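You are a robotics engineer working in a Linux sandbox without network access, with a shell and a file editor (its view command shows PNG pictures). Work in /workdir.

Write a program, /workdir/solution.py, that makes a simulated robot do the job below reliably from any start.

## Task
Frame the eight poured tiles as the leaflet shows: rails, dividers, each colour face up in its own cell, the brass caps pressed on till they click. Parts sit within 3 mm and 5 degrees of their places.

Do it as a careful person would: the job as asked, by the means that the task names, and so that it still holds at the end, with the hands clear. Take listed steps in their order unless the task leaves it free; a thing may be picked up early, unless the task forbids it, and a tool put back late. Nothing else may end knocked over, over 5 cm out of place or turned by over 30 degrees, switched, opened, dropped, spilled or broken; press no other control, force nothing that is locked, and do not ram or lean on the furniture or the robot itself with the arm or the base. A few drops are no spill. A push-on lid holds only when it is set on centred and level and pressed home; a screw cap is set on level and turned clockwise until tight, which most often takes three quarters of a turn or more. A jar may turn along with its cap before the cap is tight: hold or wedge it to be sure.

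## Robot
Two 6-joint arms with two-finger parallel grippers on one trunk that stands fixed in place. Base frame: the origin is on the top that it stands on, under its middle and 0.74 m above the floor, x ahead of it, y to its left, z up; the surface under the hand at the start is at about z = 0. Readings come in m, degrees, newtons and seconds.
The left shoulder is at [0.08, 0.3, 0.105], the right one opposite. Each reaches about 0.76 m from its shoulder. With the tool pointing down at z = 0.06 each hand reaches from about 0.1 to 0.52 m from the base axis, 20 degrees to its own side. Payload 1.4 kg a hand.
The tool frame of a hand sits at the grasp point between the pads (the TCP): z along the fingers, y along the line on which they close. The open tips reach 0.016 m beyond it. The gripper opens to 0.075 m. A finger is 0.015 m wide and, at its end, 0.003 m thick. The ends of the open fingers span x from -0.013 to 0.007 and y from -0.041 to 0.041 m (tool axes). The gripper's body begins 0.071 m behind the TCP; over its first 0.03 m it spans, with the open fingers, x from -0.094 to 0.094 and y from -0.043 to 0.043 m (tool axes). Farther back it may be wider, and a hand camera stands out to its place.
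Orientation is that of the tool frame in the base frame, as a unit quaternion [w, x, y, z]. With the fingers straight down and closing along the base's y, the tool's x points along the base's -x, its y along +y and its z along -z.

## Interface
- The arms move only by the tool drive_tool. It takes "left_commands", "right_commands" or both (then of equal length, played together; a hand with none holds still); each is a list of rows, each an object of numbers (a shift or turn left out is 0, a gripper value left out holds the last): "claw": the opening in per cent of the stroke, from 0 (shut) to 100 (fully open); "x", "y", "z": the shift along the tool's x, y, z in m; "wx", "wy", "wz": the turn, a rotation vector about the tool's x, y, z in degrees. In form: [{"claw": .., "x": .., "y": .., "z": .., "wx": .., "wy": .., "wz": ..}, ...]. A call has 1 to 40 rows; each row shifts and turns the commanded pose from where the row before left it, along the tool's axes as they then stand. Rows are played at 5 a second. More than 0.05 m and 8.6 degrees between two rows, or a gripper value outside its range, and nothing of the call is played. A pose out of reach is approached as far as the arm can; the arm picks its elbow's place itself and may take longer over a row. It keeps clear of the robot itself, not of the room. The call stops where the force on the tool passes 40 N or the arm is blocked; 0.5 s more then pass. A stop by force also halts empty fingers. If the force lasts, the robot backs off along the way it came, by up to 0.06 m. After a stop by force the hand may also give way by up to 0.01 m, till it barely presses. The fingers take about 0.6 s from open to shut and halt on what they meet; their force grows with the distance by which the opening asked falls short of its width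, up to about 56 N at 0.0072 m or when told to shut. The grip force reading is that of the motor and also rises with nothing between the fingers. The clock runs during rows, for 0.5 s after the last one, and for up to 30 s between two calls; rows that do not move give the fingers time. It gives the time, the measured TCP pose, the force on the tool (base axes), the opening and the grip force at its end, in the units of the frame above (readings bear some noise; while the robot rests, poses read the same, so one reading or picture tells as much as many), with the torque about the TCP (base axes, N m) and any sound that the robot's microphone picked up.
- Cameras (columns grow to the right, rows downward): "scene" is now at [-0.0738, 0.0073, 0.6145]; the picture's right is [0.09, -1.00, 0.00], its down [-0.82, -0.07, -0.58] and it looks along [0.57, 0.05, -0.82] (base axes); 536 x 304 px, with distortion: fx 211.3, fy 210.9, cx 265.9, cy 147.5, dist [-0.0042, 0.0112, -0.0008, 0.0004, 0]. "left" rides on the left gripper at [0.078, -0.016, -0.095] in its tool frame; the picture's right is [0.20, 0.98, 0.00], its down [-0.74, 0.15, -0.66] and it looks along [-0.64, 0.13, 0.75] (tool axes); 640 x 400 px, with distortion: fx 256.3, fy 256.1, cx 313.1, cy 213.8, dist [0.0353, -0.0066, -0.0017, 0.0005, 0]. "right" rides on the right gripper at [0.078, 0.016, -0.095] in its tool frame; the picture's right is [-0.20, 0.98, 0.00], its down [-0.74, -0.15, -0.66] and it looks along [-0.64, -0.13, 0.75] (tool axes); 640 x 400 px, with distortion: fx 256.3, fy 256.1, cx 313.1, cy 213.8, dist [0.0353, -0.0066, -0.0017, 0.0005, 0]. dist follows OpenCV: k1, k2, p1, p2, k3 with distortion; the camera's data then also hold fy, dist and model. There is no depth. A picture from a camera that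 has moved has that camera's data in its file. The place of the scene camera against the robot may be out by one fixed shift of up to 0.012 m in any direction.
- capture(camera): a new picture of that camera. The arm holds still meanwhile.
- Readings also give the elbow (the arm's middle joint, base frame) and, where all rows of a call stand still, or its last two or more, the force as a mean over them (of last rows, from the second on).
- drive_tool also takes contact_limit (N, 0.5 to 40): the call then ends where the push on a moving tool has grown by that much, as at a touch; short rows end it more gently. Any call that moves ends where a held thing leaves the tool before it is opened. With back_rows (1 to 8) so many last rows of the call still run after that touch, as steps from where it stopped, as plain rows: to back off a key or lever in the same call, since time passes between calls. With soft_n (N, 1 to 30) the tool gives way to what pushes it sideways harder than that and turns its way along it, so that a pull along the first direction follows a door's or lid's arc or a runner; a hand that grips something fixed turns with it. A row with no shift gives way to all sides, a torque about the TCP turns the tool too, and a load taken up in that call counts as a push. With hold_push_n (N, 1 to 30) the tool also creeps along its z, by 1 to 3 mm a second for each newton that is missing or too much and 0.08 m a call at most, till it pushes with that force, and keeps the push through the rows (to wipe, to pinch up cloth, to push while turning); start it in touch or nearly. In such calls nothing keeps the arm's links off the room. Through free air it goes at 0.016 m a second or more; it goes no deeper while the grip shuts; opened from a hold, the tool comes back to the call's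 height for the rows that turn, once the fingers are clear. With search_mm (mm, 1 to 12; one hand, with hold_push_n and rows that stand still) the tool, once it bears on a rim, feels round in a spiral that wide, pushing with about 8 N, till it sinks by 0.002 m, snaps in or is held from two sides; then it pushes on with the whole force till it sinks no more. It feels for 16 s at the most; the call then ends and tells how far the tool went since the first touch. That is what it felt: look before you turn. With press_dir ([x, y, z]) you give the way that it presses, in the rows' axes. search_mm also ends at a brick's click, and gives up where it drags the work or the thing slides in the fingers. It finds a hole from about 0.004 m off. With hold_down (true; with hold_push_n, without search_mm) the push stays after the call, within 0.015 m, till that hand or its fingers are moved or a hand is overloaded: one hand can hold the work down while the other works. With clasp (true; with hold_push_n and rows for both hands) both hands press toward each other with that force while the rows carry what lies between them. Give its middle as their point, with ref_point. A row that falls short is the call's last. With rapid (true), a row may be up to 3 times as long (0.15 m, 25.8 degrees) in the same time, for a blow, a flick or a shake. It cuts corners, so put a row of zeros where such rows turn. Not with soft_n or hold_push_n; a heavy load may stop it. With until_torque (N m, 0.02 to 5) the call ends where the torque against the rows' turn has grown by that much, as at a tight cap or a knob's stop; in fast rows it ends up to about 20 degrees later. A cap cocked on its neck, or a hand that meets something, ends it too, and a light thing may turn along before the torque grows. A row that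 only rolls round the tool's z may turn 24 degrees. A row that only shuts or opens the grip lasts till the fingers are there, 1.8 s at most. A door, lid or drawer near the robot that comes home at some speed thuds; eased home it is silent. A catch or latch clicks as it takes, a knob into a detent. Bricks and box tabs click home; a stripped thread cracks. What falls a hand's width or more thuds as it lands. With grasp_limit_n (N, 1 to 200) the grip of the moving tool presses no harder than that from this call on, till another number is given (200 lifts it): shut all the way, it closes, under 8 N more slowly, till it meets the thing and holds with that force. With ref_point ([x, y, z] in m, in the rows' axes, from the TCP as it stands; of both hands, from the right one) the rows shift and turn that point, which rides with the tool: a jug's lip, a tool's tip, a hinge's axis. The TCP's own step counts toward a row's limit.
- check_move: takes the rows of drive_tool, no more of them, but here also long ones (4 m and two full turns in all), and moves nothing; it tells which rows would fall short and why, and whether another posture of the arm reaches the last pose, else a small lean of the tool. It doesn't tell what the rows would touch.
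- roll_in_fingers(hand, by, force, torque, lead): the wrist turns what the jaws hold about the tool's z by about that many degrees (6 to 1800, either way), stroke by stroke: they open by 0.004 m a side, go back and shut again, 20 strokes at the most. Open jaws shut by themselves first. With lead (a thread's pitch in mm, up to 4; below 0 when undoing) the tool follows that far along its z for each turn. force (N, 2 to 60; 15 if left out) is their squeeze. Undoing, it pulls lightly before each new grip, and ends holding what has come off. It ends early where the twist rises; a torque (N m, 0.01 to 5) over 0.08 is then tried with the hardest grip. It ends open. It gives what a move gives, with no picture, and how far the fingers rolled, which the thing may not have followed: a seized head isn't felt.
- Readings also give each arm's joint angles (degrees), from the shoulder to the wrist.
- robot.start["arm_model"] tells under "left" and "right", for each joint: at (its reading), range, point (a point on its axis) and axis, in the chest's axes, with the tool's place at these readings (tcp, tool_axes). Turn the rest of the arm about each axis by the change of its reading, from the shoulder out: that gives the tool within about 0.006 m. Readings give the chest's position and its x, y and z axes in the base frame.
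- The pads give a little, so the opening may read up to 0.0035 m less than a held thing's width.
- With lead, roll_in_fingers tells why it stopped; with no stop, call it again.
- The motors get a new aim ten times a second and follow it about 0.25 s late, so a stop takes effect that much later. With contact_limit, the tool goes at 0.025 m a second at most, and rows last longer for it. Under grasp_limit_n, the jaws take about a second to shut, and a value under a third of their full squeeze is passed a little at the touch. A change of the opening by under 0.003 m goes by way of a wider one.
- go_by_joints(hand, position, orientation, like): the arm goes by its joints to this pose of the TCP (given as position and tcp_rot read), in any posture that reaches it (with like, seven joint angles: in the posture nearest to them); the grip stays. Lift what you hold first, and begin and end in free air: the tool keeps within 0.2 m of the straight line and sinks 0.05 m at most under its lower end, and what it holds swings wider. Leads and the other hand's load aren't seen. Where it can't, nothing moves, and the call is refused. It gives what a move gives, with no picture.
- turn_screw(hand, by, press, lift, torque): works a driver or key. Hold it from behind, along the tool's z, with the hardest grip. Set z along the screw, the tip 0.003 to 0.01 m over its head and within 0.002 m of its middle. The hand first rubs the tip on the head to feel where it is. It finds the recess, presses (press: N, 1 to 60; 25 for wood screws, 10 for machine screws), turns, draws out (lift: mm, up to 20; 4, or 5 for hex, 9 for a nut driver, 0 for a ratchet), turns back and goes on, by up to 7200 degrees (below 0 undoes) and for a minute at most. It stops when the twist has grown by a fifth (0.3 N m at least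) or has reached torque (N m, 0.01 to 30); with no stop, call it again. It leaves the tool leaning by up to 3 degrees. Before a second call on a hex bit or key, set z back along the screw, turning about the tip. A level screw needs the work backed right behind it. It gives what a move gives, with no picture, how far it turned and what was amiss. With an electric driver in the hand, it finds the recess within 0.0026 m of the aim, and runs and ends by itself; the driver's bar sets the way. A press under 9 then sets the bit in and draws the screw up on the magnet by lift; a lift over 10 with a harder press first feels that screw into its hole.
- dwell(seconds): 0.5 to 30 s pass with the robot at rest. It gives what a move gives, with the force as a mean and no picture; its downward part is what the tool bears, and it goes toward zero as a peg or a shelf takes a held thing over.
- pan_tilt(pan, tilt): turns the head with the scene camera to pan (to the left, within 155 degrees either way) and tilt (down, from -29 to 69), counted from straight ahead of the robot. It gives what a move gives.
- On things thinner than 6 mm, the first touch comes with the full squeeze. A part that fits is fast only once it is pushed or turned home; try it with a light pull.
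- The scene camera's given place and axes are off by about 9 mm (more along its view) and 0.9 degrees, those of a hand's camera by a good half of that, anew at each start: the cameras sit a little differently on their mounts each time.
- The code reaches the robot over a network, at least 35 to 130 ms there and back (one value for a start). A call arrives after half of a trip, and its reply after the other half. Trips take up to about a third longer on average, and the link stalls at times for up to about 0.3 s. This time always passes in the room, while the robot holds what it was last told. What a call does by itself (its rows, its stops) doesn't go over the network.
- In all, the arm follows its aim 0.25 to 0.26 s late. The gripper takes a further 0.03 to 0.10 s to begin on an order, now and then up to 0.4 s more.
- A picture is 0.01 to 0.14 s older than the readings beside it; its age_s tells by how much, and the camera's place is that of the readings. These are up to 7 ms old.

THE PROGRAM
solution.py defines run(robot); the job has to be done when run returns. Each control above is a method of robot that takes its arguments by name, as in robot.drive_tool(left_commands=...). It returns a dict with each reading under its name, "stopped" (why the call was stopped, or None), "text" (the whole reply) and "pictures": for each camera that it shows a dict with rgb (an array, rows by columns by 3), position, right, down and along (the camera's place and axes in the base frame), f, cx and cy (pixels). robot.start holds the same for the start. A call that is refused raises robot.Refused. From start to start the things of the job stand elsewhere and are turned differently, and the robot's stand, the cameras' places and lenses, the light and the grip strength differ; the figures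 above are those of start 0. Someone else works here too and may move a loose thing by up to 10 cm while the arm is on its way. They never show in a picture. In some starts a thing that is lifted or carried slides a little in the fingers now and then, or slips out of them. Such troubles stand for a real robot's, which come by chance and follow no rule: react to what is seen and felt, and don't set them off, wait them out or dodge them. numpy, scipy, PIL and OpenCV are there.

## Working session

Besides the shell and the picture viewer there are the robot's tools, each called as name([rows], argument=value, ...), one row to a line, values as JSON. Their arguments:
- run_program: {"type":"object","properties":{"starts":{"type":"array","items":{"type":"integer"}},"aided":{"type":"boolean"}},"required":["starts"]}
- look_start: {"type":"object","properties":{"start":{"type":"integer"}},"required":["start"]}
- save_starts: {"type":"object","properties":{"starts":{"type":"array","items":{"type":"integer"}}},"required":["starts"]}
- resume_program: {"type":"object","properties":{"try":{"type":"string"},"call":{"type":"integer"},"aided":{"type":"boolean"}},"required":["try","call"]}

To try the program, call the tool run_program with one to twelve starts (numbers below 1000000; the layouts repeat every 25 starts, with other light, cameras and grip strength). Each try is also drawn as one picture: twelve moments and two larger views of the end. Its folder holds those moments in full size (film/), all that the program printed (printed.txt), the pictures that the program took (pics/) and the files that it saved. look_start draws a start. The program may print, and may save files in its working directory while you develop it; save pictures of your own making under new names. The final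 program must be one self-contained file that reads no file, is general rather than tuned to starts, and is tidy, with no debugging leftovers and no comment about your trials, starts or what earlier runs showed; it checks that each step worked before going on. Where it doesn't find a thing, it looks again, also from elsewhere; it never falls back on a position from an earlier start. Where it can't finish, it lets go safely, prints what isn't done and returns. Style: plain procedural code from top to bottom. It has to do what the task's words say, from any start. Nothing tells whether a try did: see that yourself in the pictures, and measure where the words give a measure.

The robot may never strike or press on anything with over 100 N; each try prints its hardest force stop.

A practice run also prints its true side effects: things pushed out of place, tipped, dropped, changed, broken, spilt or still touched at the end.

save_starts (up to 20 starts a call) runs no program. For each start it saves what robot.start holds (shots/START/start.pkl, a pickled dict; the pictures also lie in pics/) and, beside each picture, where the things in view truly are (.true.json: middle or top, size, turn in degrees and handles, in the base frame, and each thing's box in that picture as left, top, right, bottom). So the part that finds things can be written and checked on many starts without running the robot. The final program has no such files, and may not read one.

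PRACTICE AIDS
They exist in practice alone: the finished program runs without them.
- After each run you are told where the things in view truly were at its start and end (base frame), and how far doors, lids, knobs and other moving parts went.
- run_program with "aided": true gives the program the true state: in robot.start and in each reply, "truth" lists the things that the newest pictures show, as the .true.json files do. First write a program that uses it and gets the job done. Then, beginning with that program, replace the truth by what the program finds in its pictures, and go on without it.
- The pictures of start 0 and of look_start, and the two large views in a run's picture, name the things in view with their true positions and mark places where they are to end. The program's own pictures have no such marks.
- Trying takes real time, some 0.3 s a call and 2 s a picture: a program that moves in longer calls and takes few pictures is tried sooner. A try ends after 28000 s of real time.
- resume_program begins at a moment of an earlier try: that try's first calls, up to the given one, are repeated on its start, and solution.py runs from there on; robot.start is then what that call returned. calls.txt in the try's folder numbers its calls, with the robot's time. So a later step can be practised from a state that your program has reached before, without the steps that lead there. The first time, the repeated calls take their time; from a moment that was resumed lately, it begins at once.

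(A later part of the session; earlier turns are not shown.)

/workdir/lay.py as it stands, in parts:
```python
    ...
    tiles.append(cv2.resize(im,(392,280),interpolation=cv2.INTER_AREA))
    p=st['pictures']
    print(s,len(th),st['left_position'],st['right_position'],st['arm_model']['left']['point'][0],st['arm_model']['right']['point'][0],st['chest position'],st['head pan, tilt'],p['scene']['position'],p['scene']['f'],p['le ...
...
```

View /workdir/pics/m.png

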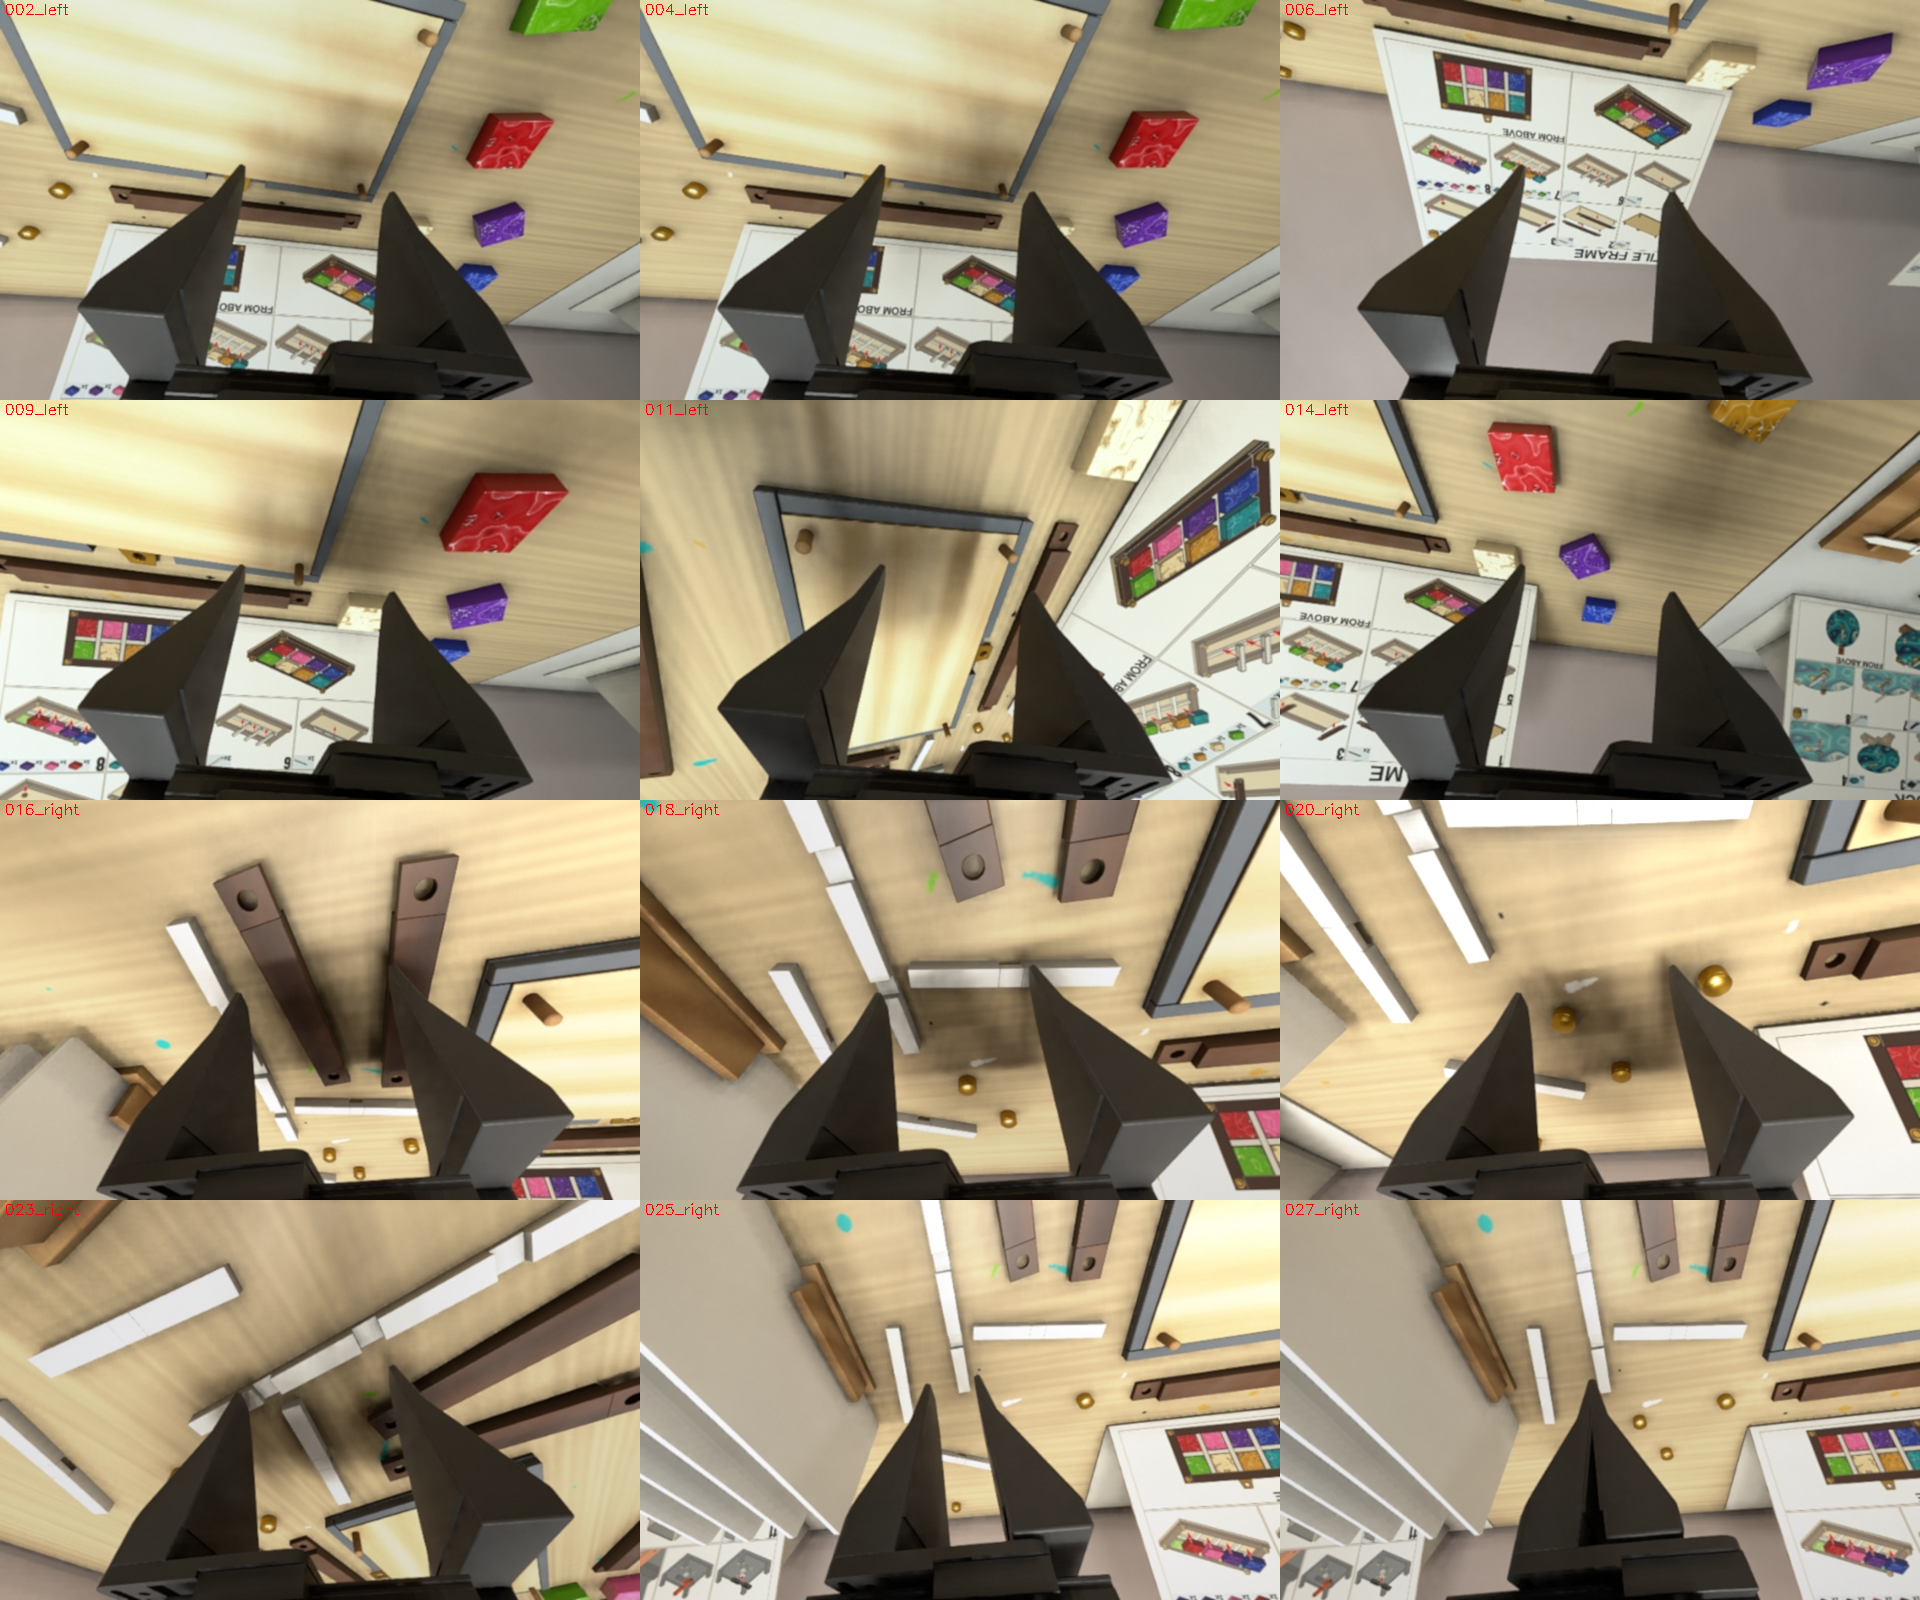

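```bash
mkdir -p /workdir/dev; cd /workdir; cat > dev/kin.py <<'E'
import numpy as np, cv2
def rodr(v): return cv2.Rodrigues(np.asarray(v,float))[0]
def rvec(R): return cv2.Rodrigues(np.ascontiguousarray(R,float))[0].ravel()
def quat(q):
    w,x,y,z=np.array(q,float)/np.linalg.norm(q)
    return np.array([[1-2*(y*y+z*z),2*(x*y-w*z),2*(x*z+w*y)],[2*(x*y+w*z),1-2*(x*x+z*z),2*(y*z-w*x)],[2*(x*z-w*y),2*(y*z+w*x),1-2*(x*x+y*y)]])
def pose(R=None,p=(0,0,0)):
    T=np.eye(4)
    if R is not None: T[:3,:3]=R
    T[:3,3]=p; return T
def inv(T): return pose(T[:3,:3].T,-T[:3,:3].T@T[:3,3])
def ortho(R):
    u,_,v=np.linalg.svd(R); return u@v
def Rz(a): return rodr([0,0,np.radians(a)])
def Ry(a): return rodr([0,np.radians(a),0])
def Rx(a): return rodr([np.radians(a),0,0])
DOWN=np.diag([-1.,1,-1])
def down(yaw,pitch=0,roll=0): return Rz(yaw)@Ry(pitch)@Rx(roll)@DOWN
J=[0,1,3,4,5,6]
def arm(start,h):
    m=start['arm_model'][h]
    c=np.array([0,0,0.105])
    ax=np.array(m['axis'])[J]; ax/=np.linalg.norm(ax,axis=1)[:,None]
    return dict(at=np.radians(m['at'])[J],range=np.radians(m['range'])[J],point=np.array(m['point'])[J]+c,axis=ax,tool=pose(ortho(np.array(m['tool_axes']).T),np.array(m['tcp'])+c))
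def fk(A,q,full=False):
    R=np.eye(3);t=np.zeros(3);P=[];X=[]
    for a,p,d in zip(A['axis'],A['point'],q-A['at']):
        P.append(R@p+t);X.append(R@a)
        r=rodr(a*d); t=t+R@(p-r@p); R=R@r
    T=pose(R,t)@A['tool']
    if not full: return T
    P=np.array(P);X=np.array(X)
    return T,np.vstack([np.cross(X,T[:3,3]-P).T,X.T]),P
def err(T,G): return np.r_[G[:3,3]-T[:3,3],rvec(G[:3,:3]@T[:3,:3].T)]
def seed(A,G):
    d=G[:3,3]-G[:3,:3]@[.043,0,.166]-A['point'][0]
    az=np.arctan2(d[1],d[0]); s=A['axis'][0][2]
    yaw=np.arctan2(-G[0,1],G[1,1])
    return np.array([az*s,.6,1.2,1.0,np.pi/2,((az-yaw+np.pi)%(2*np.pi)-np.pi)*s])
def ik(A,G,q=None):
    q=seed(A,G) if q is None else np.array(q)
    for i in range(30):
        T,Jm,_=fk(A,q,True); e=err(T,G)
        if np.abs(e).max()<1e-6: return q
        W=np.array([1,1,1,.2,.2,.2]);Jw=Jm*W[:,None]
        d=np.linalg.solve(Jw.T@Jw+1e-6*np.eye(6),Jw.T@(e*W))
        q=q+d*min(1,.5/np.abs(d).max())
    return None
def margin(A,q):
    if q is None: return -99
    return np.degrees(np.minimum(q-A['range'][:,0],A['range'][:,1]-q).min())
E
cat > t.py <<'E'
import sys,pickle; sys.path.insert(0,'dev')
from kin import *
np.set_printoptions(precision=4,suppress=True,linewidth=200)
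s0=pickle.load(open('shots/0/start.pkl','rb'))
A=arm(s0,'left');B=arm(s0,'right')
for s in (1,2,18,19):
    st=pickle.load(open(f'shots/{s}/start.pkl','rb'))
    for h,a in(('left',A),('right',B)):
        T=fk(a,np.radians(st['arm_model'][h]['at'])[J]); print(s,h,err(T,pose(quat(st[h+'_tcp_rot']),st[h+'_position']))*1000, err(T,arm(st,h)['tool'])*1000)
print(fk(A,np.radians([33.6, 27.3, 64.6, 84.8, 89.8, 33.7]))[:3,3])
print(np.degrees(ik(A,pose(down(0),[.35,.0768,.1495]))),np.degrees(ik(B,pose(down(30),[.35,-.0768,.1]))))
for pitch in(0,-15,-30):
  print('pitch',pitch)
  for z in(.0,.04,.08,.12,.16):
    print(z,' '.join('%4.0f'%margin(A,ik(A,pose(down(0,pitch),[.06+r,.3,z]))) for r in np.arange(.08,.66,.03)))
print('   ',' '.join('%4.2f'%r for r in np.arange(.08,.66,.03)))
for r in(.15,.2,.3,.4,.45,.47): print(r,np.degrees(ik(A,pose(down(0),[.06+r,.3,.01]))))
E
python3 t.py
```

```text
1 left [ 0.1618 -0.3207 -0.0545 -0.539   0.6412 -0.0128] [ 0.0618 -0.0207  0.0455  0.0618 -0.1579  0.1888]
1 right [-0.0742  0.0705 -0.036   0.8264  1.1891  0.1999] [ 0.0258  0.0705  0.064  -0.0746  0.0903  0.0959]
2 left [ 0.2045 -0.2232  0.0659 -0.0888 -1.1622  1.0401] [ 0.1045 -0.0232  0.0659  0.0129 -0.2629  0.1395]
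2 right [ 0.0321  0.1198  0.0005 -0.4561  0.5245 -0.4796] [ 0.0321  0.0198  0.0005  0.0944  0.1256 -0.0791]
18 left [-0.0913  0.1491  0.0714  0.1321  0.6361  0.8446] [ 0.0087  0.0491  0.0714  0.1313 -0.0612  0.1919]
18 right [-0.1062  0.0697  0.1263  1.2115  0.3849  0.2059] [-0.0062  0.0697  0.0263  0.011   0.0863  0.1064]
19 left [ 0.0853  0.0181  0.0096 -0.9994  0.829   1.7016] [ 0.0853  0.0181  0.0096 -0.0505  0.0883  0.097 ]
19 right [ 0.1065 -0.0083 -0.1206 -0.0357  0.319  -0.5022] [ 0.0065  0.0917 -0.0206 -0.0373  0.3176  0.1978]
[0.3503 0.0771 0.1495]
[33.7497 31.1164 59.1708 89.7101 89.9981 33.7544] [36.7809 31.4149 70.0796 78.514  90.0003  6.7746]
pitch 0
0.0   20   24   30   36   42   42   40   38   36   33   29   23   17    4  -99  -99  -99  -99  -99  -99
0.04   22   27   30   31   32   32   31   30   28   24   21   15    8  -99  -99  -99  -99  -99  -99  -99
0.08   12   17   20   22   23   23   22   21   19   16   12    6   -5  -99  -99  -99  -99  -99  -99  -99
0.12    4    7   10   12   13   14   13   12   10    7    2   -6  -99  -99  -99  -99  -99  -99  -99  -99
0.16   -4   -1    1    3    4    5    4    3    0   -3  -10  -99  -99  -99  -99  -99  -99  -99  -99  -99
pitch -15
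0.0   14   16   20   24   30   35   42   49   55   53   51   47   43   39   32   20  -99  -99  -99  -99
0.04   22   25   28   32   37   42   46   46   46   44   42   39   35   30   23  -99  -99  -99  -99  -99
0.08   15   21   26   30   34   36   37   37   37   36   34   31   27   21   11  -99  -99  -99  -99  -99
0.12    7   13   18   21   24   26   28   28   28   27   25   22   17   10  -99  -99  -99  -99  -99  -99
0.16    1    5    9   13   16   17   19   19   18   17   15   11    5  -99  -99  -99  -99  -99  -99  -99
pitch -30
0.0    7    9   10   13   17   22   27   33   39   46   54   61   69   65   61   56   50   37  -99  -99
0.04   13   19   19   22   25   29   34   39   45   52   59   62   60   57   54   49   42   19  -99  -99
0.08   15   24   29   31   33   37   41   46   52   55   55   54   52   49   45   40   32  -99  -99  -99
0.12   11   18   24   30   35   39   42   44   46   46   46   45   43   40   36   30  -99  -99  -99  -99
0.16    6   12   17   22   27   30   33   35   36   37   37   36   33   30   25   13  -99  -99  -99  -99
    0.08 0.11 0.14 0.17 0.20 0.23 0.26 0.29 0.32 0.35 0.38 0.41 0.44 0.47 0.50 0.53 0.56 0.59 0.62 0.65
0.15 [ -0.0022 -11.1608 141.7188  49.4397  89.9982   0.0025]
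0.2 [ -0.0022   0.3227 131.5113  48.1639  89.9981   0.0026]
0.3 [ -0.0021  20.6766 106.8612  52.4602  89.9981   0.0026]
0.4 [-0.002  42.0822 73.2589 64.6562 89.9984  0.003 ]
0.45 [-0.0021 57.1575 46.1205 76.7197 89.9982  0.0026]
0.47 [-0.0021 69.6598 21.8477 88.49   89.9982  0.0026]
```

```bash
cd /workdir; cat > dev/exp.py <<'E'
import time,pickle
from kin import *
np.set_printoptions(precision=2,suppress=True,linewidth=200)
S={}
def init(robot):
    S.update(robot=robot,last=robot.start,log=[])
    for h in('left','right'):
        S[h]=dict(A=arm(robot.start,h),cmd=read(h))
def read(h,r=None):
    r=r or S['last']; return pose(quat(r[h+'_tcp_rot']),r[h+'_position'])
def toq(R):
    v=rvec(R);a=np.linalg.norm(v); return [float(np.cos(a/2))]+[float(x) for x in v/max(a,1e-12)*np.sin(a/2)]
def sync(h,T):
    r=S['robot'].go_by_joints(hand=h,position=[float(x) for x in T[:3,3]],orientation=toq(T[:3,:3]))
    S['last']=r;S[h]['cmd']=T; S['log'].append(('sync',h,T,r)); return r
def play(h,Ts,claw=None,**kw):
    rows=[];C=S[h]['cmd']
    for T in Ts:
        D=inv(C)@T;w=np.degrees(rvec(D[:3,:3]));C=T
        r=dict(zip(('x','y','z','wx','wy','wz'),map(float,np.r_[D[:3,3],w])))
        if claw is not None:r['claw']=float(claw)
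        rows.append(r)
    for i in range(0,len(rows),40):
        r=S['robot'].drive_tool(**{h+'_commands':rows[i:i+40]},**kw)
    S['last']=r;S[h]['cmd']=C
    S['log'].append(('play',h,Ts,r))
    ex=[k for k in r if 'reach' in k]
    if r['stopped'] or ex: print('STOP',r['stopped'],[r[k] for k in ex])
    return r
def jgo(h,G,**kw):
    A=S[h]['A'];q0=ik(A,S[h]['cmd'],np.radians(S['last'][h+'_joint angles'])[J]);q1=ik(A,G)
    n=1
    while True:
        Ts=[fk(A,q0+(q1-q0)*i/n) for i in range(n+1)]
        E=np.array([err(a,b) for a,b in zip(Ts,Ts[1:])])
        if np.linalg.norm(E[:,:3],axis=1).max()<.04 and np.linalg.norm(E[:,3:],axis=1).max()<np.radians(8):break
        n+=1
    return play(h,Ts[1:],**kw)
def line(h,G,step=.04,**kw):
    C=S[h]['cmd'];e=err(C,G);n=int(max(1,np.ceil(np.linalg.norm(e[:3])/step),np.ceil(np.degrees(np.linalg.norm(e[3:]))/8)))
    return play(h,[pose(rodr(e[3:]*i/n)@C[:3,:3],C[:3,3]+e[:3]*i/n) for i in range(1,n+1)],**kw)
def cap(c):
    r=S['robot'].capture(camera=c); S['log'].append(('cap',c,r['pictures'][c],S['last'],r.get('truth'))); return r['pictures'][c]
def rep(h,tag=''):
    e=err(S[h]['cmd'],read(h));A=S[h]['A'];q=np.radians(S['last'][h+'_joint angles'])[J]
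    print(tag,'e',e[:3]*1000,np.degrees(e[3:]),'dq',np.degrees(ik(A,read(h),q)-ik(A,S[h]['cmd'],q)),'F',S['last'][h+'_contact_force'],S['last']['clock'])
def save(): pickle.dump((S['robot'].start,S['log']),open('log.pkl','wb'))
E
cat > solution.py <<'E'
import sys; sys.path.insert(0,'/workdir/dev')
from exp import *
def run(robot):
    t0=time.time(); print('t0',t0)
    init(robot); h='left'
    G=pose(down(0),[.36,.1,.08])
    sync(h,pose(down(0),[.36,.3,.1])); rep(h,'sync')
    line(h,G); rep(h,'line')
    for i in range(2): play(h,[G]); rep(h,'zero')
    S['last']=robot.dwell(seconds=3); rep(h,'dwell')
    for ax in(0,1,2):
        for s in [1]*5+[-1]*8+[1]*3:
            G=G.copy();G[ax,3]+=s*.0005; play(h,[G]); rep(h,f'ax{ax} {s:+d} {read(h)[:3,3]*1000}')
    rng=np.random.default_rng(1)
    for h,sg in(('left',1),('right',-1)):
        A=S[h]['A'];n=0
        p=robot.start['pictures'][h]
        X=inv(read(h,robot.start))@pose(np.array([p['right'],p['down'],p['along']]).T,p['position'])
        sync(h,pose(down(0),[.36,.3*sg,.1]))
        poses=[]
        while len(poses)<24:
            G=pose(Rz(rng.uniform(-120,120))@Ry(rng.uniform(-25,35))@Rx(rng.uniform(-25,25))@DOWN,[rng.uniform(.2,.45),rng.uniform(-.2,.25),rng.uniform(.07,.2)])
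            q=ik(A,G)
            if margin(A,q)<4 or G[1,3]*sg<-.08: continue
            c=inv(G@X)@np.array([[.385+i*.08,.03+j*.15,0,1] for i in(-1,1) for j in(-1,1)]).T
            u=313+256*c[0]/c[2];v=214+256*c[1]/c[2]
            vis=(c[2]>0)&(u>10)&(u<630)&(v>5)&(v<170+np.maximum(0,np.abs(u-313)-80)*.7)
            if vis.sum()<3: continue
            poses.append((q[5],G))
        poses.sort(key=lambda a:a[0]+rng.normal()*.5)
        for _,G in poses:
            jgo(h,G); rep(h,'pose'); cap(h)
        jgo(h,pose(down(0),[.36,.3*sg,.12]))
    save(); print('t1',time.time(),time.time()-t0)
E
```

```text
(no output)
```

run_program(starts=[0,25,50,75], aided=true)

```text
start 0: the program ran to its end; ended at 172 s after 153 calls; force stops 0; side effects: none; picture: runs/005_start0/film.png
truly, at the start (base frame, m): long frame rail middle [0.497, 0.035, 0.006], turned -89.0 degrees; short frame rail middle [0.295, -0.173, 0.006], turned -3.0 degrees; long frame rail middle [0.17, 0.032, 0.006], turned 75.0 degrees; short frame rail middle [0.285, -0.236, 0.006], turned 9.0 degrees; long divider middle [0.343, -0.285, 0.005], turned 0.0 degrees; short divider middle [0.411, -0.212, 0.005], turned -99.0 degrees; short divider middle [0.577, -0.308, 0.005], turned 64.0 degrees; short divider middle [0.442, -0.348, 0.005], turned -9.0 degrees; teal poured tile middle [0.199, 0.361, 0.01], turned 114.0 degrees; gold poured tile middle [0.272, 0.451, 0.01], turned 80.0 degrees; cream poured tile middle [0.499, 0.243, 0.01], turned 92.0 degrees; green poured tile middle [0.251, 0.245, 0.01], turned -167.0 degrees; blue poured tile middle [0.581, 0.399, 0.01], turned -179.0 degrees; purple poured tile middle [0.464, 0.356, 0.01], turned 129.0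 degrees; pink poured tile middle [0.175, 0.246, 0.01], turned -6.0 degrees; red poured tile middle [0.358, 0.282, 0.01], turned -170.0 degrees
truly, at the end (base frame, m): long frame rail middle [0.497, 0.035, 0.006], turned -89.0 degrees; short frame rail middle [0.295, -0.173, 0.006], turned -3.0 degrees; long frame rail middle [0.17, 0.032, 0.006], turned 75.0 degrees; short frame rail middle [0.285, -0.236, 0.006], turned 9.0 degrees; long divider middle [0.343, -0.285, 0.005], turned 0.0 degrees; short divider middle [0.411, -0.212, 0.005], turned -99.0 degrees; short divider middle [0.577, -0.308, 0.005], turned 64.0 degrees; short divider middle [0.442, -0.348, 0.005], turned -9.0 degrees; teal poured tile middle [0.199, 0.361, 0.01], turned 114.0 degrees; gold poured tile middle [0.272, 0.451, 0.01], turned 80.0 degrees; cream poured tile middle [0.499, 0.243, 0.01], turned 92.0 degrees; green poured tile middle [0.251, 0.245, 0.01], turned -167.0 degrees; purple poured tile middle [0.464, 0.356, 0.01], turned 129.0 degrees; pink poured tile middle [0.175, 0.246, 0.01], turned -6.0 degrees; red poured tile middle [0.358, 0.282, 0.01], turned -170.0 degrees; corner cap middle [0.579, -0.22, 0.007], turned -156.0 degrees
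 1.73] [0.1  0.04 0.05] dq [-0.16  0.16 -0.58  0.53 -0.06 -0.24] F [-3.3, -0.8, -0.6] 134.4
pose e [-3.24 -2.11 -3.43] [-0.17  0.08 -0.06] dq [ 0.1  -0.81  1.68 -0.73  0.15  0.12] F [4.2, 3.1, 0.9] 136.1
pose e [-0.77 -0.   -3.47] [ 0.14 -0.03  0.01] dq [ 0.04 -1.08  2.75 -1.79 -0.06  0.06] F [-4.5, -3.6, -3.0] 137.4
pose e [-1.23  1.48 -2.44] [-0.23 -0.04  0.24] dq [ 0.33  0.23  0.21 -0.26  0.18  0.05] F [3.0, 4.6, 1.1] 138.6
pose e [ 0.09 -2.52 -0.46] [-0.08 -0.1   0.03] dq [-0.37 -0.12  0.22 -0.04  0.13 -0.41] F [-3.1, -0.2, -0.2] 140.7
pose e [0.45 2.09 0.53] [ 0.11  0.23 -0.04] dq [ 0.04  0.55 -0.88  0.38 -0.23  0.12] F [2.5, 1.5, 0.8] 142.5
pose e [-0.89  1.2   0.08] [-0.01  0.37  0.33] dq [ 0.1   0.28 -0.4   0.36 -0.32 -0.14] F [1.2, 2.5, 1.2] 143.9
pose e [ 0.04  0.39 -0.3 ] [ 0.14 -0.24  0.23] dq [ 0.06 -0.08  0.16 -0.26 -0.   -0.19] F [-4.6, -2.7, -1.2] 145.8
pose e [ 0.67  2.83 -2.63] [-0.05  0.17  0.34] dq [ 0.49  0.54  0.07 -0.48 -0.    0.15] F [-0.8, -0.1, -1.6] 147.6
pose e [2.   1.03 0.28] [ 0.2   0.03 -0.25] dq [-0.12  0.35 -0.44 -0.03 -0.13  0.18] F [-1.8, -1.0, 0.1] 149.0
pose e [ 0.75  0.07 -1.48] [ 0.04 -0.   -0.21] dq [-0.12  0.1   0.24 -0.37 -0.03  0.09] F [2.8, 1.6, 1.4] 150.4
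pose e [-0.31 -0.44 -0.35] [-0.13  0.06 -0.26] dq [ 0.01 -0.11  0.19 -0.04  0.14  0.25] F [-2.6, -2.5, -2.5] 152.1
pose e [1.56 2.01 1.47] [ 0.04 -0.08  0.18] dq [ 0.06  0.55 -1.01  0.38  0.01 -0.12] F [3.3, 1.5, 1.3] 153.7
pose e [-0.36 -2.1  -0.81] [-0.07  0.19 -0.1 ] dq [-0.34 -0.25  0.32  0.1  -0.18 -0.18] F [3.0, 1.6, 2.0] 155.1
pose e [-2.53 -2.85  0.73] [ 0.28  0.23 -0.33] dq [-0.36 -0.76  0.48  0.31 -0.35  0.09] F [-2.0, -0.8, -1.5] 156.6
pose e [ 2.61 -0.17  3.06] [ 0.1  -0.51  0.09] dq [-0.15  0.53 -1.65  0.77  0.18 -0.31] F [-6.2, -5.1, -2.8] 158.8
pose e [1.63 1.85 2.03] [-0.25 -0.05 -0.41] dq [ 0.37  0.33 -0.87  0.25  0.3   0.82] F [-0.7, -0.7, 0.1] 160.8
pose e [-2.49 -0.28  1.71] [ 0.19  0.24 -0.12] dq [ 0.15 -0.27 -0.12  0.49 -0.21  0.36] F [-2.1, -2.2, -0.5] 162.9
pose e [1.36 1.79 0.38] [-0.1  -0.01  0.36] dq [ 0.22  0.51 -0.54  0.06  0.03 -0.16] F [2.9, 2.2, 1.3] 164.5
pose e [0.04 0.93 0.01] [ 0.41  0.01 -0.03] dq [-0.06 -0.12  0.07 -0.27 -0.24  0.04] F [-0.2, 0.9, 1.2] 166.4
pose e [ 1.01 -2.86 -3.77] [ 0.28 -0.31  0.17] dq [-0.38 -1.1   2.13 -1.57 -0.03 -0.59] F [-0.3, -2.5, -2.7] 167.8
pose e [-0.32 -0.49 -1.32] [ 0.23  0.07 -0.16] dq [-0.05 -0.35  0.78 -0.57 -0.14  0.13] F [-2.1, -4.6, -2.7] 169.3
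t1 1797877582.380556 299.9362802505493

start 25: the program ran to its end; ended at 173 s after 153 calls; force stops 0; side effects: none; picture: runs/005_start25/film.png
truly, at the start (base frame, m): long frame rail middle [0.497, 0.035, 0.006], turned -89.0 degrees; short frame rail middle [0.295, -0.173, 0.006], turned -3.0 degrees; long frame rail middle [0.17, 0.032, 0.006], turned 75.0 degrees; short frame rail middle [0.285, -0.236, 0.006], turned 9.0 degrees; long divider middle [0.343, -0.285, 0.005], turned 0.0 degrees; short divider middle [0.411, -0.212, 0.005], turned -99.0 degrees; short divider middle [0.577, -0.308, 0.005], turned 64.0 degrees; short divider middle [0.442, -0.348, 0.005], turned -9.0 degrees; teal poured tile middle [0.199, 0.361, 0.01], turned 114.0 degrees; gold poured tile middle [0.272, 0.451, 0.01], turned 80.0 degrees; cream poured tile middle [0.499, 0.243, 0.01], turned 92.0 degrees; green poured tile middle [0.251, 0.245, 0.01], turned -167.0 degrees; blue poured tile middle [0.581, 0.399, 0.01], turned -179.0 degrees; purple poured tile middle [0.464, 0.356, 0.01], turned 129.0 degrees; pink poured tile middle [0.175, 0.246, 0.01], turned -6.0 degrees; red poured tile middle [0.358, 0.282, 0.01], turned -170.0 degrees
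truly, at the end (base frame, m): long frame rail middle [0.497, 0.035, 0.006], turned -89.0 degrees; short frame rail middle [0.295, -0.173, 0.006], turned -3.0 degrees; long frame rail middle [0.17, 0.032, 0.006], turned 75.0 degrees; short frame rail middle [0.285, -0.236, 0.006], turned 9.0 degrees; long divider middle [0.343, -0.285, 0.005], turned 0.0 degrees; short divider middle [0.411, -0.212, 0.005], turned -99.0 degrees; short divider middle [0.577, -0.308, 0.005], turned 64.0 degrees; short divider middle [0.442, -0.348, 0.005], turned -9.0 degrees; teal poured tile middle [0.199, 0.361, 0.01], turned 114.0 degrees; gold poured tile middle [0.272, 0.451, 0.01], turned 80.0 degrees; cream poured tile middle [0.499, 0.243, 0.01], turned 92.0 degrees; green poured tile middle [0.251, 0.245, 0.01], turned -167.0 degrees; blue poured tile middle [0.581, 0.399, 0.01], turned -179.0 degrees; purple poured tile middle [0.464, 0.356, 0.01], turned 129.0 degrees; pink poured tile middle [0.175, 0.246, 0.01], turned -6.0 degrees; red poured tile middle [0.358, 0.282, 0.01], turned -170.0 degrees
 [-0.13 -0.2  -0.09] dq [ 0.2  -0.19  0.17 -0.27  0.11  0.34] F [-0.3, -0.7, -0.1] 134.8
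pose e [-2.74 -0.41 -0.73] [-0.3   0.04  0.03] dq [ 0.33 -0.36  0.51  0.03  0.31  0.19] F [1.4, 0.9, -0.5] 136.4
pose e [-0.47  0.8   1.43] [ 0.32 -0.36  0.02] dq [ 0.13 -0.61  0.77 -0.64  0.06  0.09] F [-3.1, -3.5, -2.1] 137.8
pose e [-0.83  0.38 -0.84] [-0.1   0.01  0.01] dq [ 0.15  0.03  0.14 -0.07  0.08  0.13] F [2.4, 4.0, 1.9] 139.0
pose e [-0.41  1.18  0.94] [-0.2   0.01  0.06] dq [ 0.31 -0.02 -0.22  0.2   0.17  0.28] F [3.3, 0.3, 1.7] 141.1
pose e [0.75 0.19 1.33] [ 0.22  0.28 -0.14] dq [-0.23  0.2  -0.55  0.37 -0.36 -0.03] F [-2.2, -3.0, -1.6] 142.9
pose e [-1.09  0.1   0.68] [-0.1   0.37  0.19] dq [ 0.04  0.13 -0.37  0.56 -0.23 -0.08] F [2.9, 3.0, 1.3] 144.4
pose e [ 0.64 -0.61  0.9 ] [ 0.09 -0.62 -0.19] dq [-0.06 -0.67  0.76 -0.75  0.21  0.16] F [-0.1, -0.6, 0.7] 146.3
pose e [-0.63  0.63 -0.23] [-0.06  0.2   0.12] dq [ 0.17  0.13 -0.06  0.12 -0.02  0.05] F [2.6, 0.8, 1.7] 148.0
pose e [-0.5  -0.07  1.28] [0.28 0.12 0.01] dq [-0.11 -0.18 -0.02  0.14 -0.32 -0.01] F [-2.7, -1.0, 0.6] 149.4
pose e [-0.45  0.67  0.42] [0.27 0.01 0.02] dq [ 0.03 -0.13  0.04 -0.05 -0.23  0.03] F [-2.0, -1.1, -1.1] 150.9
pose e [-0.11 -1.34  0.25] [-0.06  0.33 -0.31] dq [-0.21 -0.06  0.05  0.25 -0.13  0.16] F [-1.5, -2.1, -0.9] 152.6
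pose e [ 0.46  0.21 -0.13] [0.05 0.15 0.19] dq [-0.1   0.2  -0.19  0.07 -0.18 -0.27] F [2.4, 3.0, 2.4] 154.3
pose e [-0.16  0.9   0.09] [-0.2   0.06 -0.02] dq [ 0.25  0.29 -0.29  0.19  0.2   0.21] F [1.1, 1.1, 1.7] 155.6
pose e [-0.13  1.15 -0.37] [ 0.25 -0.01 -0.09] dq [ 0.09  0.01  0.07 -0.18 -0.12  0.24] F [-2.1, 0.3, -3.0] 157.1
pose e [1.11 0.13 0.06] [-0.08 -0.2  -0.08] dq [-0.01  0.19 -0.4   0.1   0.2   0.01] F [-5.5, -3.3, -2.4] 159.4
pose e [-0.07  0.35 -0.07] [-0.07  0.21 -0.02] dq [ 0.08  0.17 -0.13  0.14  0.01  0.1 ] F [3.5, 1.6, 1.5] 161.4
pose e [-1.19  0.52 -0.39] [ 0.27  0.37 -0.1 ] dq [-0.02 -0.05  0.1   0.03 -0.42  0.22] F [-1.5, -2.2, -1.7] 163.5
pose e [-0.24 -0.31 -0.62] [-0.17 -0.11  0.09] dq [ 0.08 -0.09  0.2  -0.13  0.17 -0.1 ] F [-0.1, 0.3, 1.2] 165.2
pose e [ 0.24  0.73 -0.19] [ 0.31  0.22 -0.31] dq [-0.22  0.11 -0.08 -0.09 -0.32  0.19] F [-0.3, -0.3, -0.6] 167.1
pose e [-0.69  0.24 -0.47] [ 0.19 -0.18  0.05] dq [ 0.18 -0.3   0.47 -0.4   0.11  0.11] F [0.0, -2.0, -2.3] 168.5
pose e [-2.12  0.61 -0.42] [ 0.23  0.07 -0.16] dq [ 0.25 -0.15  0.27 -0.1  -0.13  0.47] F [-1.3, -4.5, -1.9] 170.0
t1 1797877579.083818 299.35434198379517

start 50: the program ran to its end; ended at 184 s after 153 calls; force stops 0; side effects: none; picture: runs/005_start50/film.png
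truly, at the start (base frame, m): long frame rail middle [0.497, 0.035, 0.006], turned -89.0 degrees; short frame rail middle [0.295, -0.173, 0.006], turned -3.0 degrees; long frame rail middle [0.17, 0.032, 0.006], turned 75.0 degrees; short frame rail middle [0.285, -0.236, 0.006], turned 9.0 degrees; long divider middle [0.343, -0.285, 0.005], turned 0.0 degrees; short divider middle [0.411, -0.212, 0.005], turned -99.0 degrees; short divider middle [0.577, -0.308, 0.005], turned 64.0 degrees; short divider middle [0.442, -0.348, 0.005], turned -9.0 degrees; teal poured tile middle [0.199, 0.361, 0.01], turned 114.0 degrees; gold poured tile middle [0.272, 0.451, 0.01], turned 80.0 degrees; cream poured tile middle [0.499, 0.243, 0.01], turned 92.0 degrees; green poured tile middle [0.251, 0.245, 0.01], turned -167.0 degrees; blue poured tile middle [0.581, 0.399, 0.01], turned -179.0 degrees; purple poured tile middle [0.464, 0.356, 0.01], turned 129.0 degrees; pink poured tile middle [0.175, 0.246, 0.01], turned -6.0 degrees; red poured tile middle [0.358, 0.282, 0.01], turned -170.0 degrees
truly, at the end (base frame, m): long frame rail middle [0.497, 0.035, 0.006], turned -89.0 degrees; short frame rail middle [0.295, -0.173, 0.006], turned -3.0 degrees; long frame rail middle [0.17, 0.032, 0.006], turned 75.0 degrees; short frame rail middle [0.285, -0.236, 0.006], turned 9.0 degrees; long divider middle [0.343, -0.285, 0.005], turned 0.0 degrees; short divider middle [0.411, -0.212, 0.005], turned -99.0 degrees; short divider middle [0.577, -0.308, 0.005], turned 64.0 degrees; short divider middle [0.442, -0.348, 0.005], turned -9.0 degrees; teal poured tile middle [0.199, 0.361, 0.01], turned 114.0 degrees; gold poured tile middle [0.272, 0.451, 0.01], turned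 80.0 degrees; cream poured tile middle [0.499, 0.243, 0.01], turned 92.0 degrees; green poured tile middle [0.251, 0.245, 0.01], turned -167.0 degrees; purple poured tile middle [0.464, 0.356, 0.01], turned 129.0 degrees; pink poured tile middle [0.175, 0.246, 0.01], turned -6.0 degrees; red poured tile middle [0.358, 0.282, 0.01], turned -170.0 degrees; corner cap middle [0.579, -0.22, 0.007], turned -156.0 degrees
7 -0.87] [ 0.27 -0.23  0.33] dq [-0.02 -0.04  0.21 -0.3  -0.14 -0.41] F [-1.3, -0.1, -0.7] 142.8
pose e [-1.44 -0.71 -1.73] [-0.24  0.54 -0.09] dq [-0.01  0.11  0.18  0.26 -0.1   0.13] F [-0.1, -0.6, -0.7] 144.7
pose e [-0.57  0.8   0.33] [ 0.21 -0.38  0.01] dq [ 0.17 -0.7   1.18 -0.9   0.17  0.12] F [-2.6, -3.1, -1.2] 146.1
pose e [-0.83  0.78 -0.74] [0.02 0.4  0.16] dq [ 0.01  0.24 -0.21  0.16 -0.36 -0.06] F [3.5, 3.8, 1.9] 147.7
pose e [-0.01 -1.42 -0.16] [-0.31 -0.1  -0.07] dq [-0.1  -0.11  0.1  -0.02  0.33 -0.  ] F [3.6, 0.4, 0.8] 149.9
pose e [-0.05 -0.81  0.33] [0.18 0.36 0.12] dq [-0.24 -0.03  0.01  0.15 -0.44 -0.29] F [-2.7, -3.1, -2.6] 151.9
pose e [-0.89  0.4  -0.12] [-0.08  0.24  0.2 ] dq [ 0.08  0.13 -0.17  0.25 -0.15 -0.07] F [1.8, 2.6, 0.6] 153.6
pose e [ 0.74 -0.31  0.1 ] [-0.02 -0.28 -0.11] dq [-0.05 -0.18  0.18 -0.28  0.15  0.08] F [-6.4, -1.8, -1.1] 155.7
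pose e [0.37 0.53 0.47] [ 0.03 -0.05  0.19] dq [ 0.08  0.15 -0.26  0.09 -0.01 -0.12] F [2.5, 0.7, 0.6] 157.5
pose e [-0.6   0.53  0.68] [ 0.2   0.03 -0.25] dq [ 0.05 -0.19  0.12 -0.07 -0.08  0.35] F [-1.3, -1.1, -0.9] 159.1
pose e [-1.15  1.07  0.12] [ 0.28 -0.11  0.13] dq [ 0.23 -0.3   0.25 -0.2  -0.17  0.11] F [2.2, 0.5, 0.7] 160.8
pose e [-1.11 -1.44 -0.25] [-0.13  0.06 -0.26] dq [-0.02 -0.4   0.55 -0.09  0.13  0.22] F [-3.4, -2.2, -2.4] 162.6
pose e [ 0.46  0.11 -0.13] [ 0.04 -0.07  0.06] dq [-0.03  0.02  0.   -0.1   0.01 -0.1 ] F [0.1, -1.1, -0.8] 164.3
pose e [-0.76  0.7   0.49] [-0.03  0.33 -0.3 ] dq [ 0.16  0.2  -0.3   0.37 -0.01  0.51] F [1.6, 1.5, 1.0] 165.8
pose e [-0.63  0.45 -0.47] [ 0.34 -0.21  0.16] dq [ 0.06 -0.41  0.53 -0.51 -0.16 -0.06] F [0.0, 1.3, 0.9] 167.4
pose e [ 1.01 -1.67  0.36] [ 0.26 -0.32  0.13] dq [-0.25 -0.54  0.9  -0.64 -0.1  -0.38] F [-4.2, -3.5, -3.1] 169.6
pose e [ 0.03 -0.95 -0.97] [-0.33  0.14 -0.12] dq [-0.06  0.08  0.07  0.06  0.28  0.05] F [3.2, 1.0, 1.5] 171.9
pose e [-1.39 -0.48  0.01] [ 0.19  0.24 -0.12] dq [-0.02 -0.25  0.25  0.05 -0.26  0.19] F [-1.3, -1.6, -0.8] 174.1
pose e [-0.64 -0.61 -0.82] [-0.34  0.19 -0.14] dq [0.1  0.08 0.01 0.23 0.31 0.13] F [2.6, 1.7, 1.0] 175.9
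pose e [ 0.74  0.63 -0.29] [ 0.31  0.22 -0.31] dq [-0.35  0.14 -0.07 -0.17 -0.35  0.06] F [1.5, 1.7, 1.9] 178.0
pose e [0.81 0.84 0.03] [-0.04 -0.29  0.  ] dq [ 0.1   0.15 -0.14 -0.11  0.29  0.02] F [-1.6, -3.7, -2.7] 179.6
pose e [0.08 0.41 0.58] [ 0.53  0.35 -0.11] dq [-0.2  -0.27  0.15 -0.3  -0.51 -0.08] F [-1.1, -5.6, -1.9] 181.2
t1 1797877586.8622842 302.5882968902588

start 75: the program ran to its end; ended at 174 s after 153 calls; force stops 0; side effects: none; picture: runs/005_start75/film.png
truly, at the start (base frame, m): long frame rail middle [0.497, 0.035, 0.006], turned -89.0 degrees; short frame rail middle [0.295, -0.173, 0.006], turned -3.0 degrees; long frame rail middle [0.17, 0.032, 0.006], turned 75.0 degrees; short frame rail middle [0.285, -0.236, 0.006], turned 9.0 degrees; long divider middle [0.343, -0.285, 0.005], turned 0.0 degrees; short divider middle [0.411, -0.212, 0.005], turned -99.0 degrees; short divider middle [0.577, -0.308, 0.005], turned 64.0 degrees; short divider middle [0.442, -0.348, 0.005], turned -9.0 degrees; teal poured tile middle [0.199, 0.361, 0.01], turned 114.0 degrees; gold poured tile middle [0.272, 0.451, 0.01], turned 80.0 degrees; cream poured tile middle [0.499, 0.243, 0.01], turned 92.0 degrees; green poured tile middle [0.251, 0.245, 0.01], turned -167.0 degrees; blue poured tile middle [0.581, 0.399, 0.01], turned -179.0 degrees; purple poured tile middle [0.464, 0.356, 0.01], turned 129.0 degrees; pink poured tile middle [0.175, 0.246, 0.01], turned -6.0 degrees; red poured tile middle [0.358, 0.282, 0.01], turned -170.0 degrees
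truly, at the end (base frame, m): long frame rail middle [0.497, 0.035, 0.006], turned -89.0 degrees; short frame rail middle [0.295, -0.173, 0.006], turned -3.0 degrees; long frame rail middle [0.17, 0.032, 0.006], turned 75.0 degrees; short frame rail middle [0.285, -0.236, 0.006], turned 9.0 degrees; long divider middle [0.343, -0.285, 0.005], turned 0.0 degrees; short divider middle [0.411, -0.212, 0.005], turned -99.0 degrees; short divider middle [0.577, -0.308, 0.005], turned 64.0 degrees; short divider middle [0.442, -0.348, 0.005], turned -9.0 degrees; teal poured tile middle [0.199, 0.361, 0.01], turned 114.0 degrees; gold poured tile middle [0.272, 0.451, 0.01], turned 80.0 degrees; cream poured tile middle [0.499, 0.243, 0.01], turned 92.0 degrees; green poured tile middle [0.251, 0.245, 0.01], turned -167.0 degrees; blue poured tile middle [0.581, 0.399, 0.01], turned -179.0 degrees; purple poured tile middle [0.464, 0.356, 0.01], turned 129.0 degrees; pink poured tile middle [0.175, 0.246, 0.01], turned -6.0 degrees; red poured tile middle [0.358, 0.282, 0.01], turned -170.0 degrees
0.36 -1.83 -1.27] [0.1  0.04 0.05] dq [-0.34  0.11  0.18 -0.12 -0.02 -0.43] F [3.4, 0.7, -0.4] 135.4
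pose e [ 1.06  0.49 -2.53] [-0.1   0.32 -0.01] dq [-0.1   0.48 -0.04 -0.12 -0.14 -0.04] F [3.1, 2.5, 2.0] 137.2
pose e [ 1.13  2.4  -0.67] [0.23 0.1  0.03] dq [ 0.02  0.89 -1.39  0.41 -0.22  0.05] F [-3.7, -4.0, -2.3] 138.4
pose e [ 0.07  0.18 -0.94] [-0.14  0.24 -0.1 ] dq [-0.04  0.29 -0.23  0.2  -0.1   0.08] F [2.2, 3.7, 1.9] 139.7
pose e [ 2.39  0.18 -0.96] [-0.17 -0.24  0.13] dq [ 0.06  0.4  -0.41 -0.17  0.23 -0.05] F [3.8, 0.7, 0.3] 141.8
pose e [-1.55 -0.91 -0.47] [0.22 0.25 0.11] dq [-0.06 -0.43  0.75 -0.31 -0.36 -0.11] F [-2.8, -3.7, -2.3] 143.6
pose e [-1.19  0.5  -1.72] [0.12 0.53 0.12] dq [-0.04  0.18  0.12 -0.03 -0.49  0.  ] F [-1.3, -0.3, -0.1] 145.1
pose e [-0.06 -0.11 -0.2 ] [-0.02 -0.28 -0.11] dq [ 0.03 -0.36  0.56 -0.51  0.15  0.16] F [5.4, 2.5, 0.0] 147.1
pose e [0.47 1.53 0.07] [0.15 0.04 0.21] dq [ 0.18  0.26 -0.24 -0.04 -0.16 -0.02] F [1.8, 0.6, 0.3] 148.7
pose e [-2.1   0.63  1.38] [ 0.3  -0.11 -0.03] dq [ 0.19 -0.57  0.45 -0.17 -0.11  0.27] F [2.0, 0.9, 2.3] 150.2
pose e [-0.55 -0.23 -1.38] [-0.08  0.09  0.02] dq [ 0.03 -0.01  0.34 -0.2   0.02  0.02] F [-3.3, -1.8, -2.8] 151.8
pose e [-0.41  1.66  0.25] [ 0.01 -0.19 -0.09] dq [ 0.28  0.   -0.06 -0.2   0.23  0.34] F [2.2, 1.7, 1.2] 153.5
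pose e [0.66 0.91 0.27] [ 0.27 -0.08  0.07] dq [-0.04  0.03 -0.07 -0.21 -0.14 -0.09] F [-0.8, 0.3, 0.3] 155.2
pose e [0.54 0.4  0.19] [ 0.16  0.4  -0.03] dq [-0.31  0.29 -0.25  0.12 -0.49 -0.09] F [1.8, 0.8, 2.1] 156.5
pose e [-0.93  2.45  0.53] [ 0.2  -0.    0.13] dq [ 0.42  0.06 -0.18  0.08 -0.06  0.33] F [-1.7, -2.9, -1.5] 158.1
pose e [ 0.71 -2.97 -0.04] [ 0.15 -0.29  0.13] dq [-0.33 -0.82  1.42 -0.76 -0.05 -0.49] F [-5.2, -4.3, -2.5] 160.2
pose e [-0.47  0.05 -1.57] [-0.22  0.13 -0.13] dq [ 0.12 -0.05  0.37 -0.23  0.19  0.26] F [2.8, 0.2, 1.8] 162.3
pose e [-1.39  1.42  1.41] [ 0.18  0.13 -0.01] dq [ 0.23  0.09 -0.45  0.38 -0.14  0.3 ] F [0.1, -1.3, -1.0] 164.3
pose e [-1.14  1.59 -0.62] [-0.41  0.15  0.19] dq [ 0.58  0.23 -0.17  0.26  0.43  0.22] F [1.9, 1.2, 1.7] 166.0
pose e [ 0.04  1.93 -0.09] [ 0.17  0.07 -0.09] dq [ 0.17  0.3  -0.21 -0.08 -0.08  0.31] F [1.7, 0.0, -1.2] 167.9
pose e [-0.19 -0.36  0.73] [-0.04 -0.18  0.01] dq [ 0.1  -0.09 -0.06  0.11  0.2   0.04] F [-1.2, -2.2, -3.2] 169.4
pose e [-1.92  1.71  1.38] [ 0.13  0.15 -0.31] dq [ 0.25  0.41 -0.98  0.79 -0.17  0.63] F [-1.6, -5.6, -2.8] 170.9
t1 1797877579.174577 295.20422172546387
```

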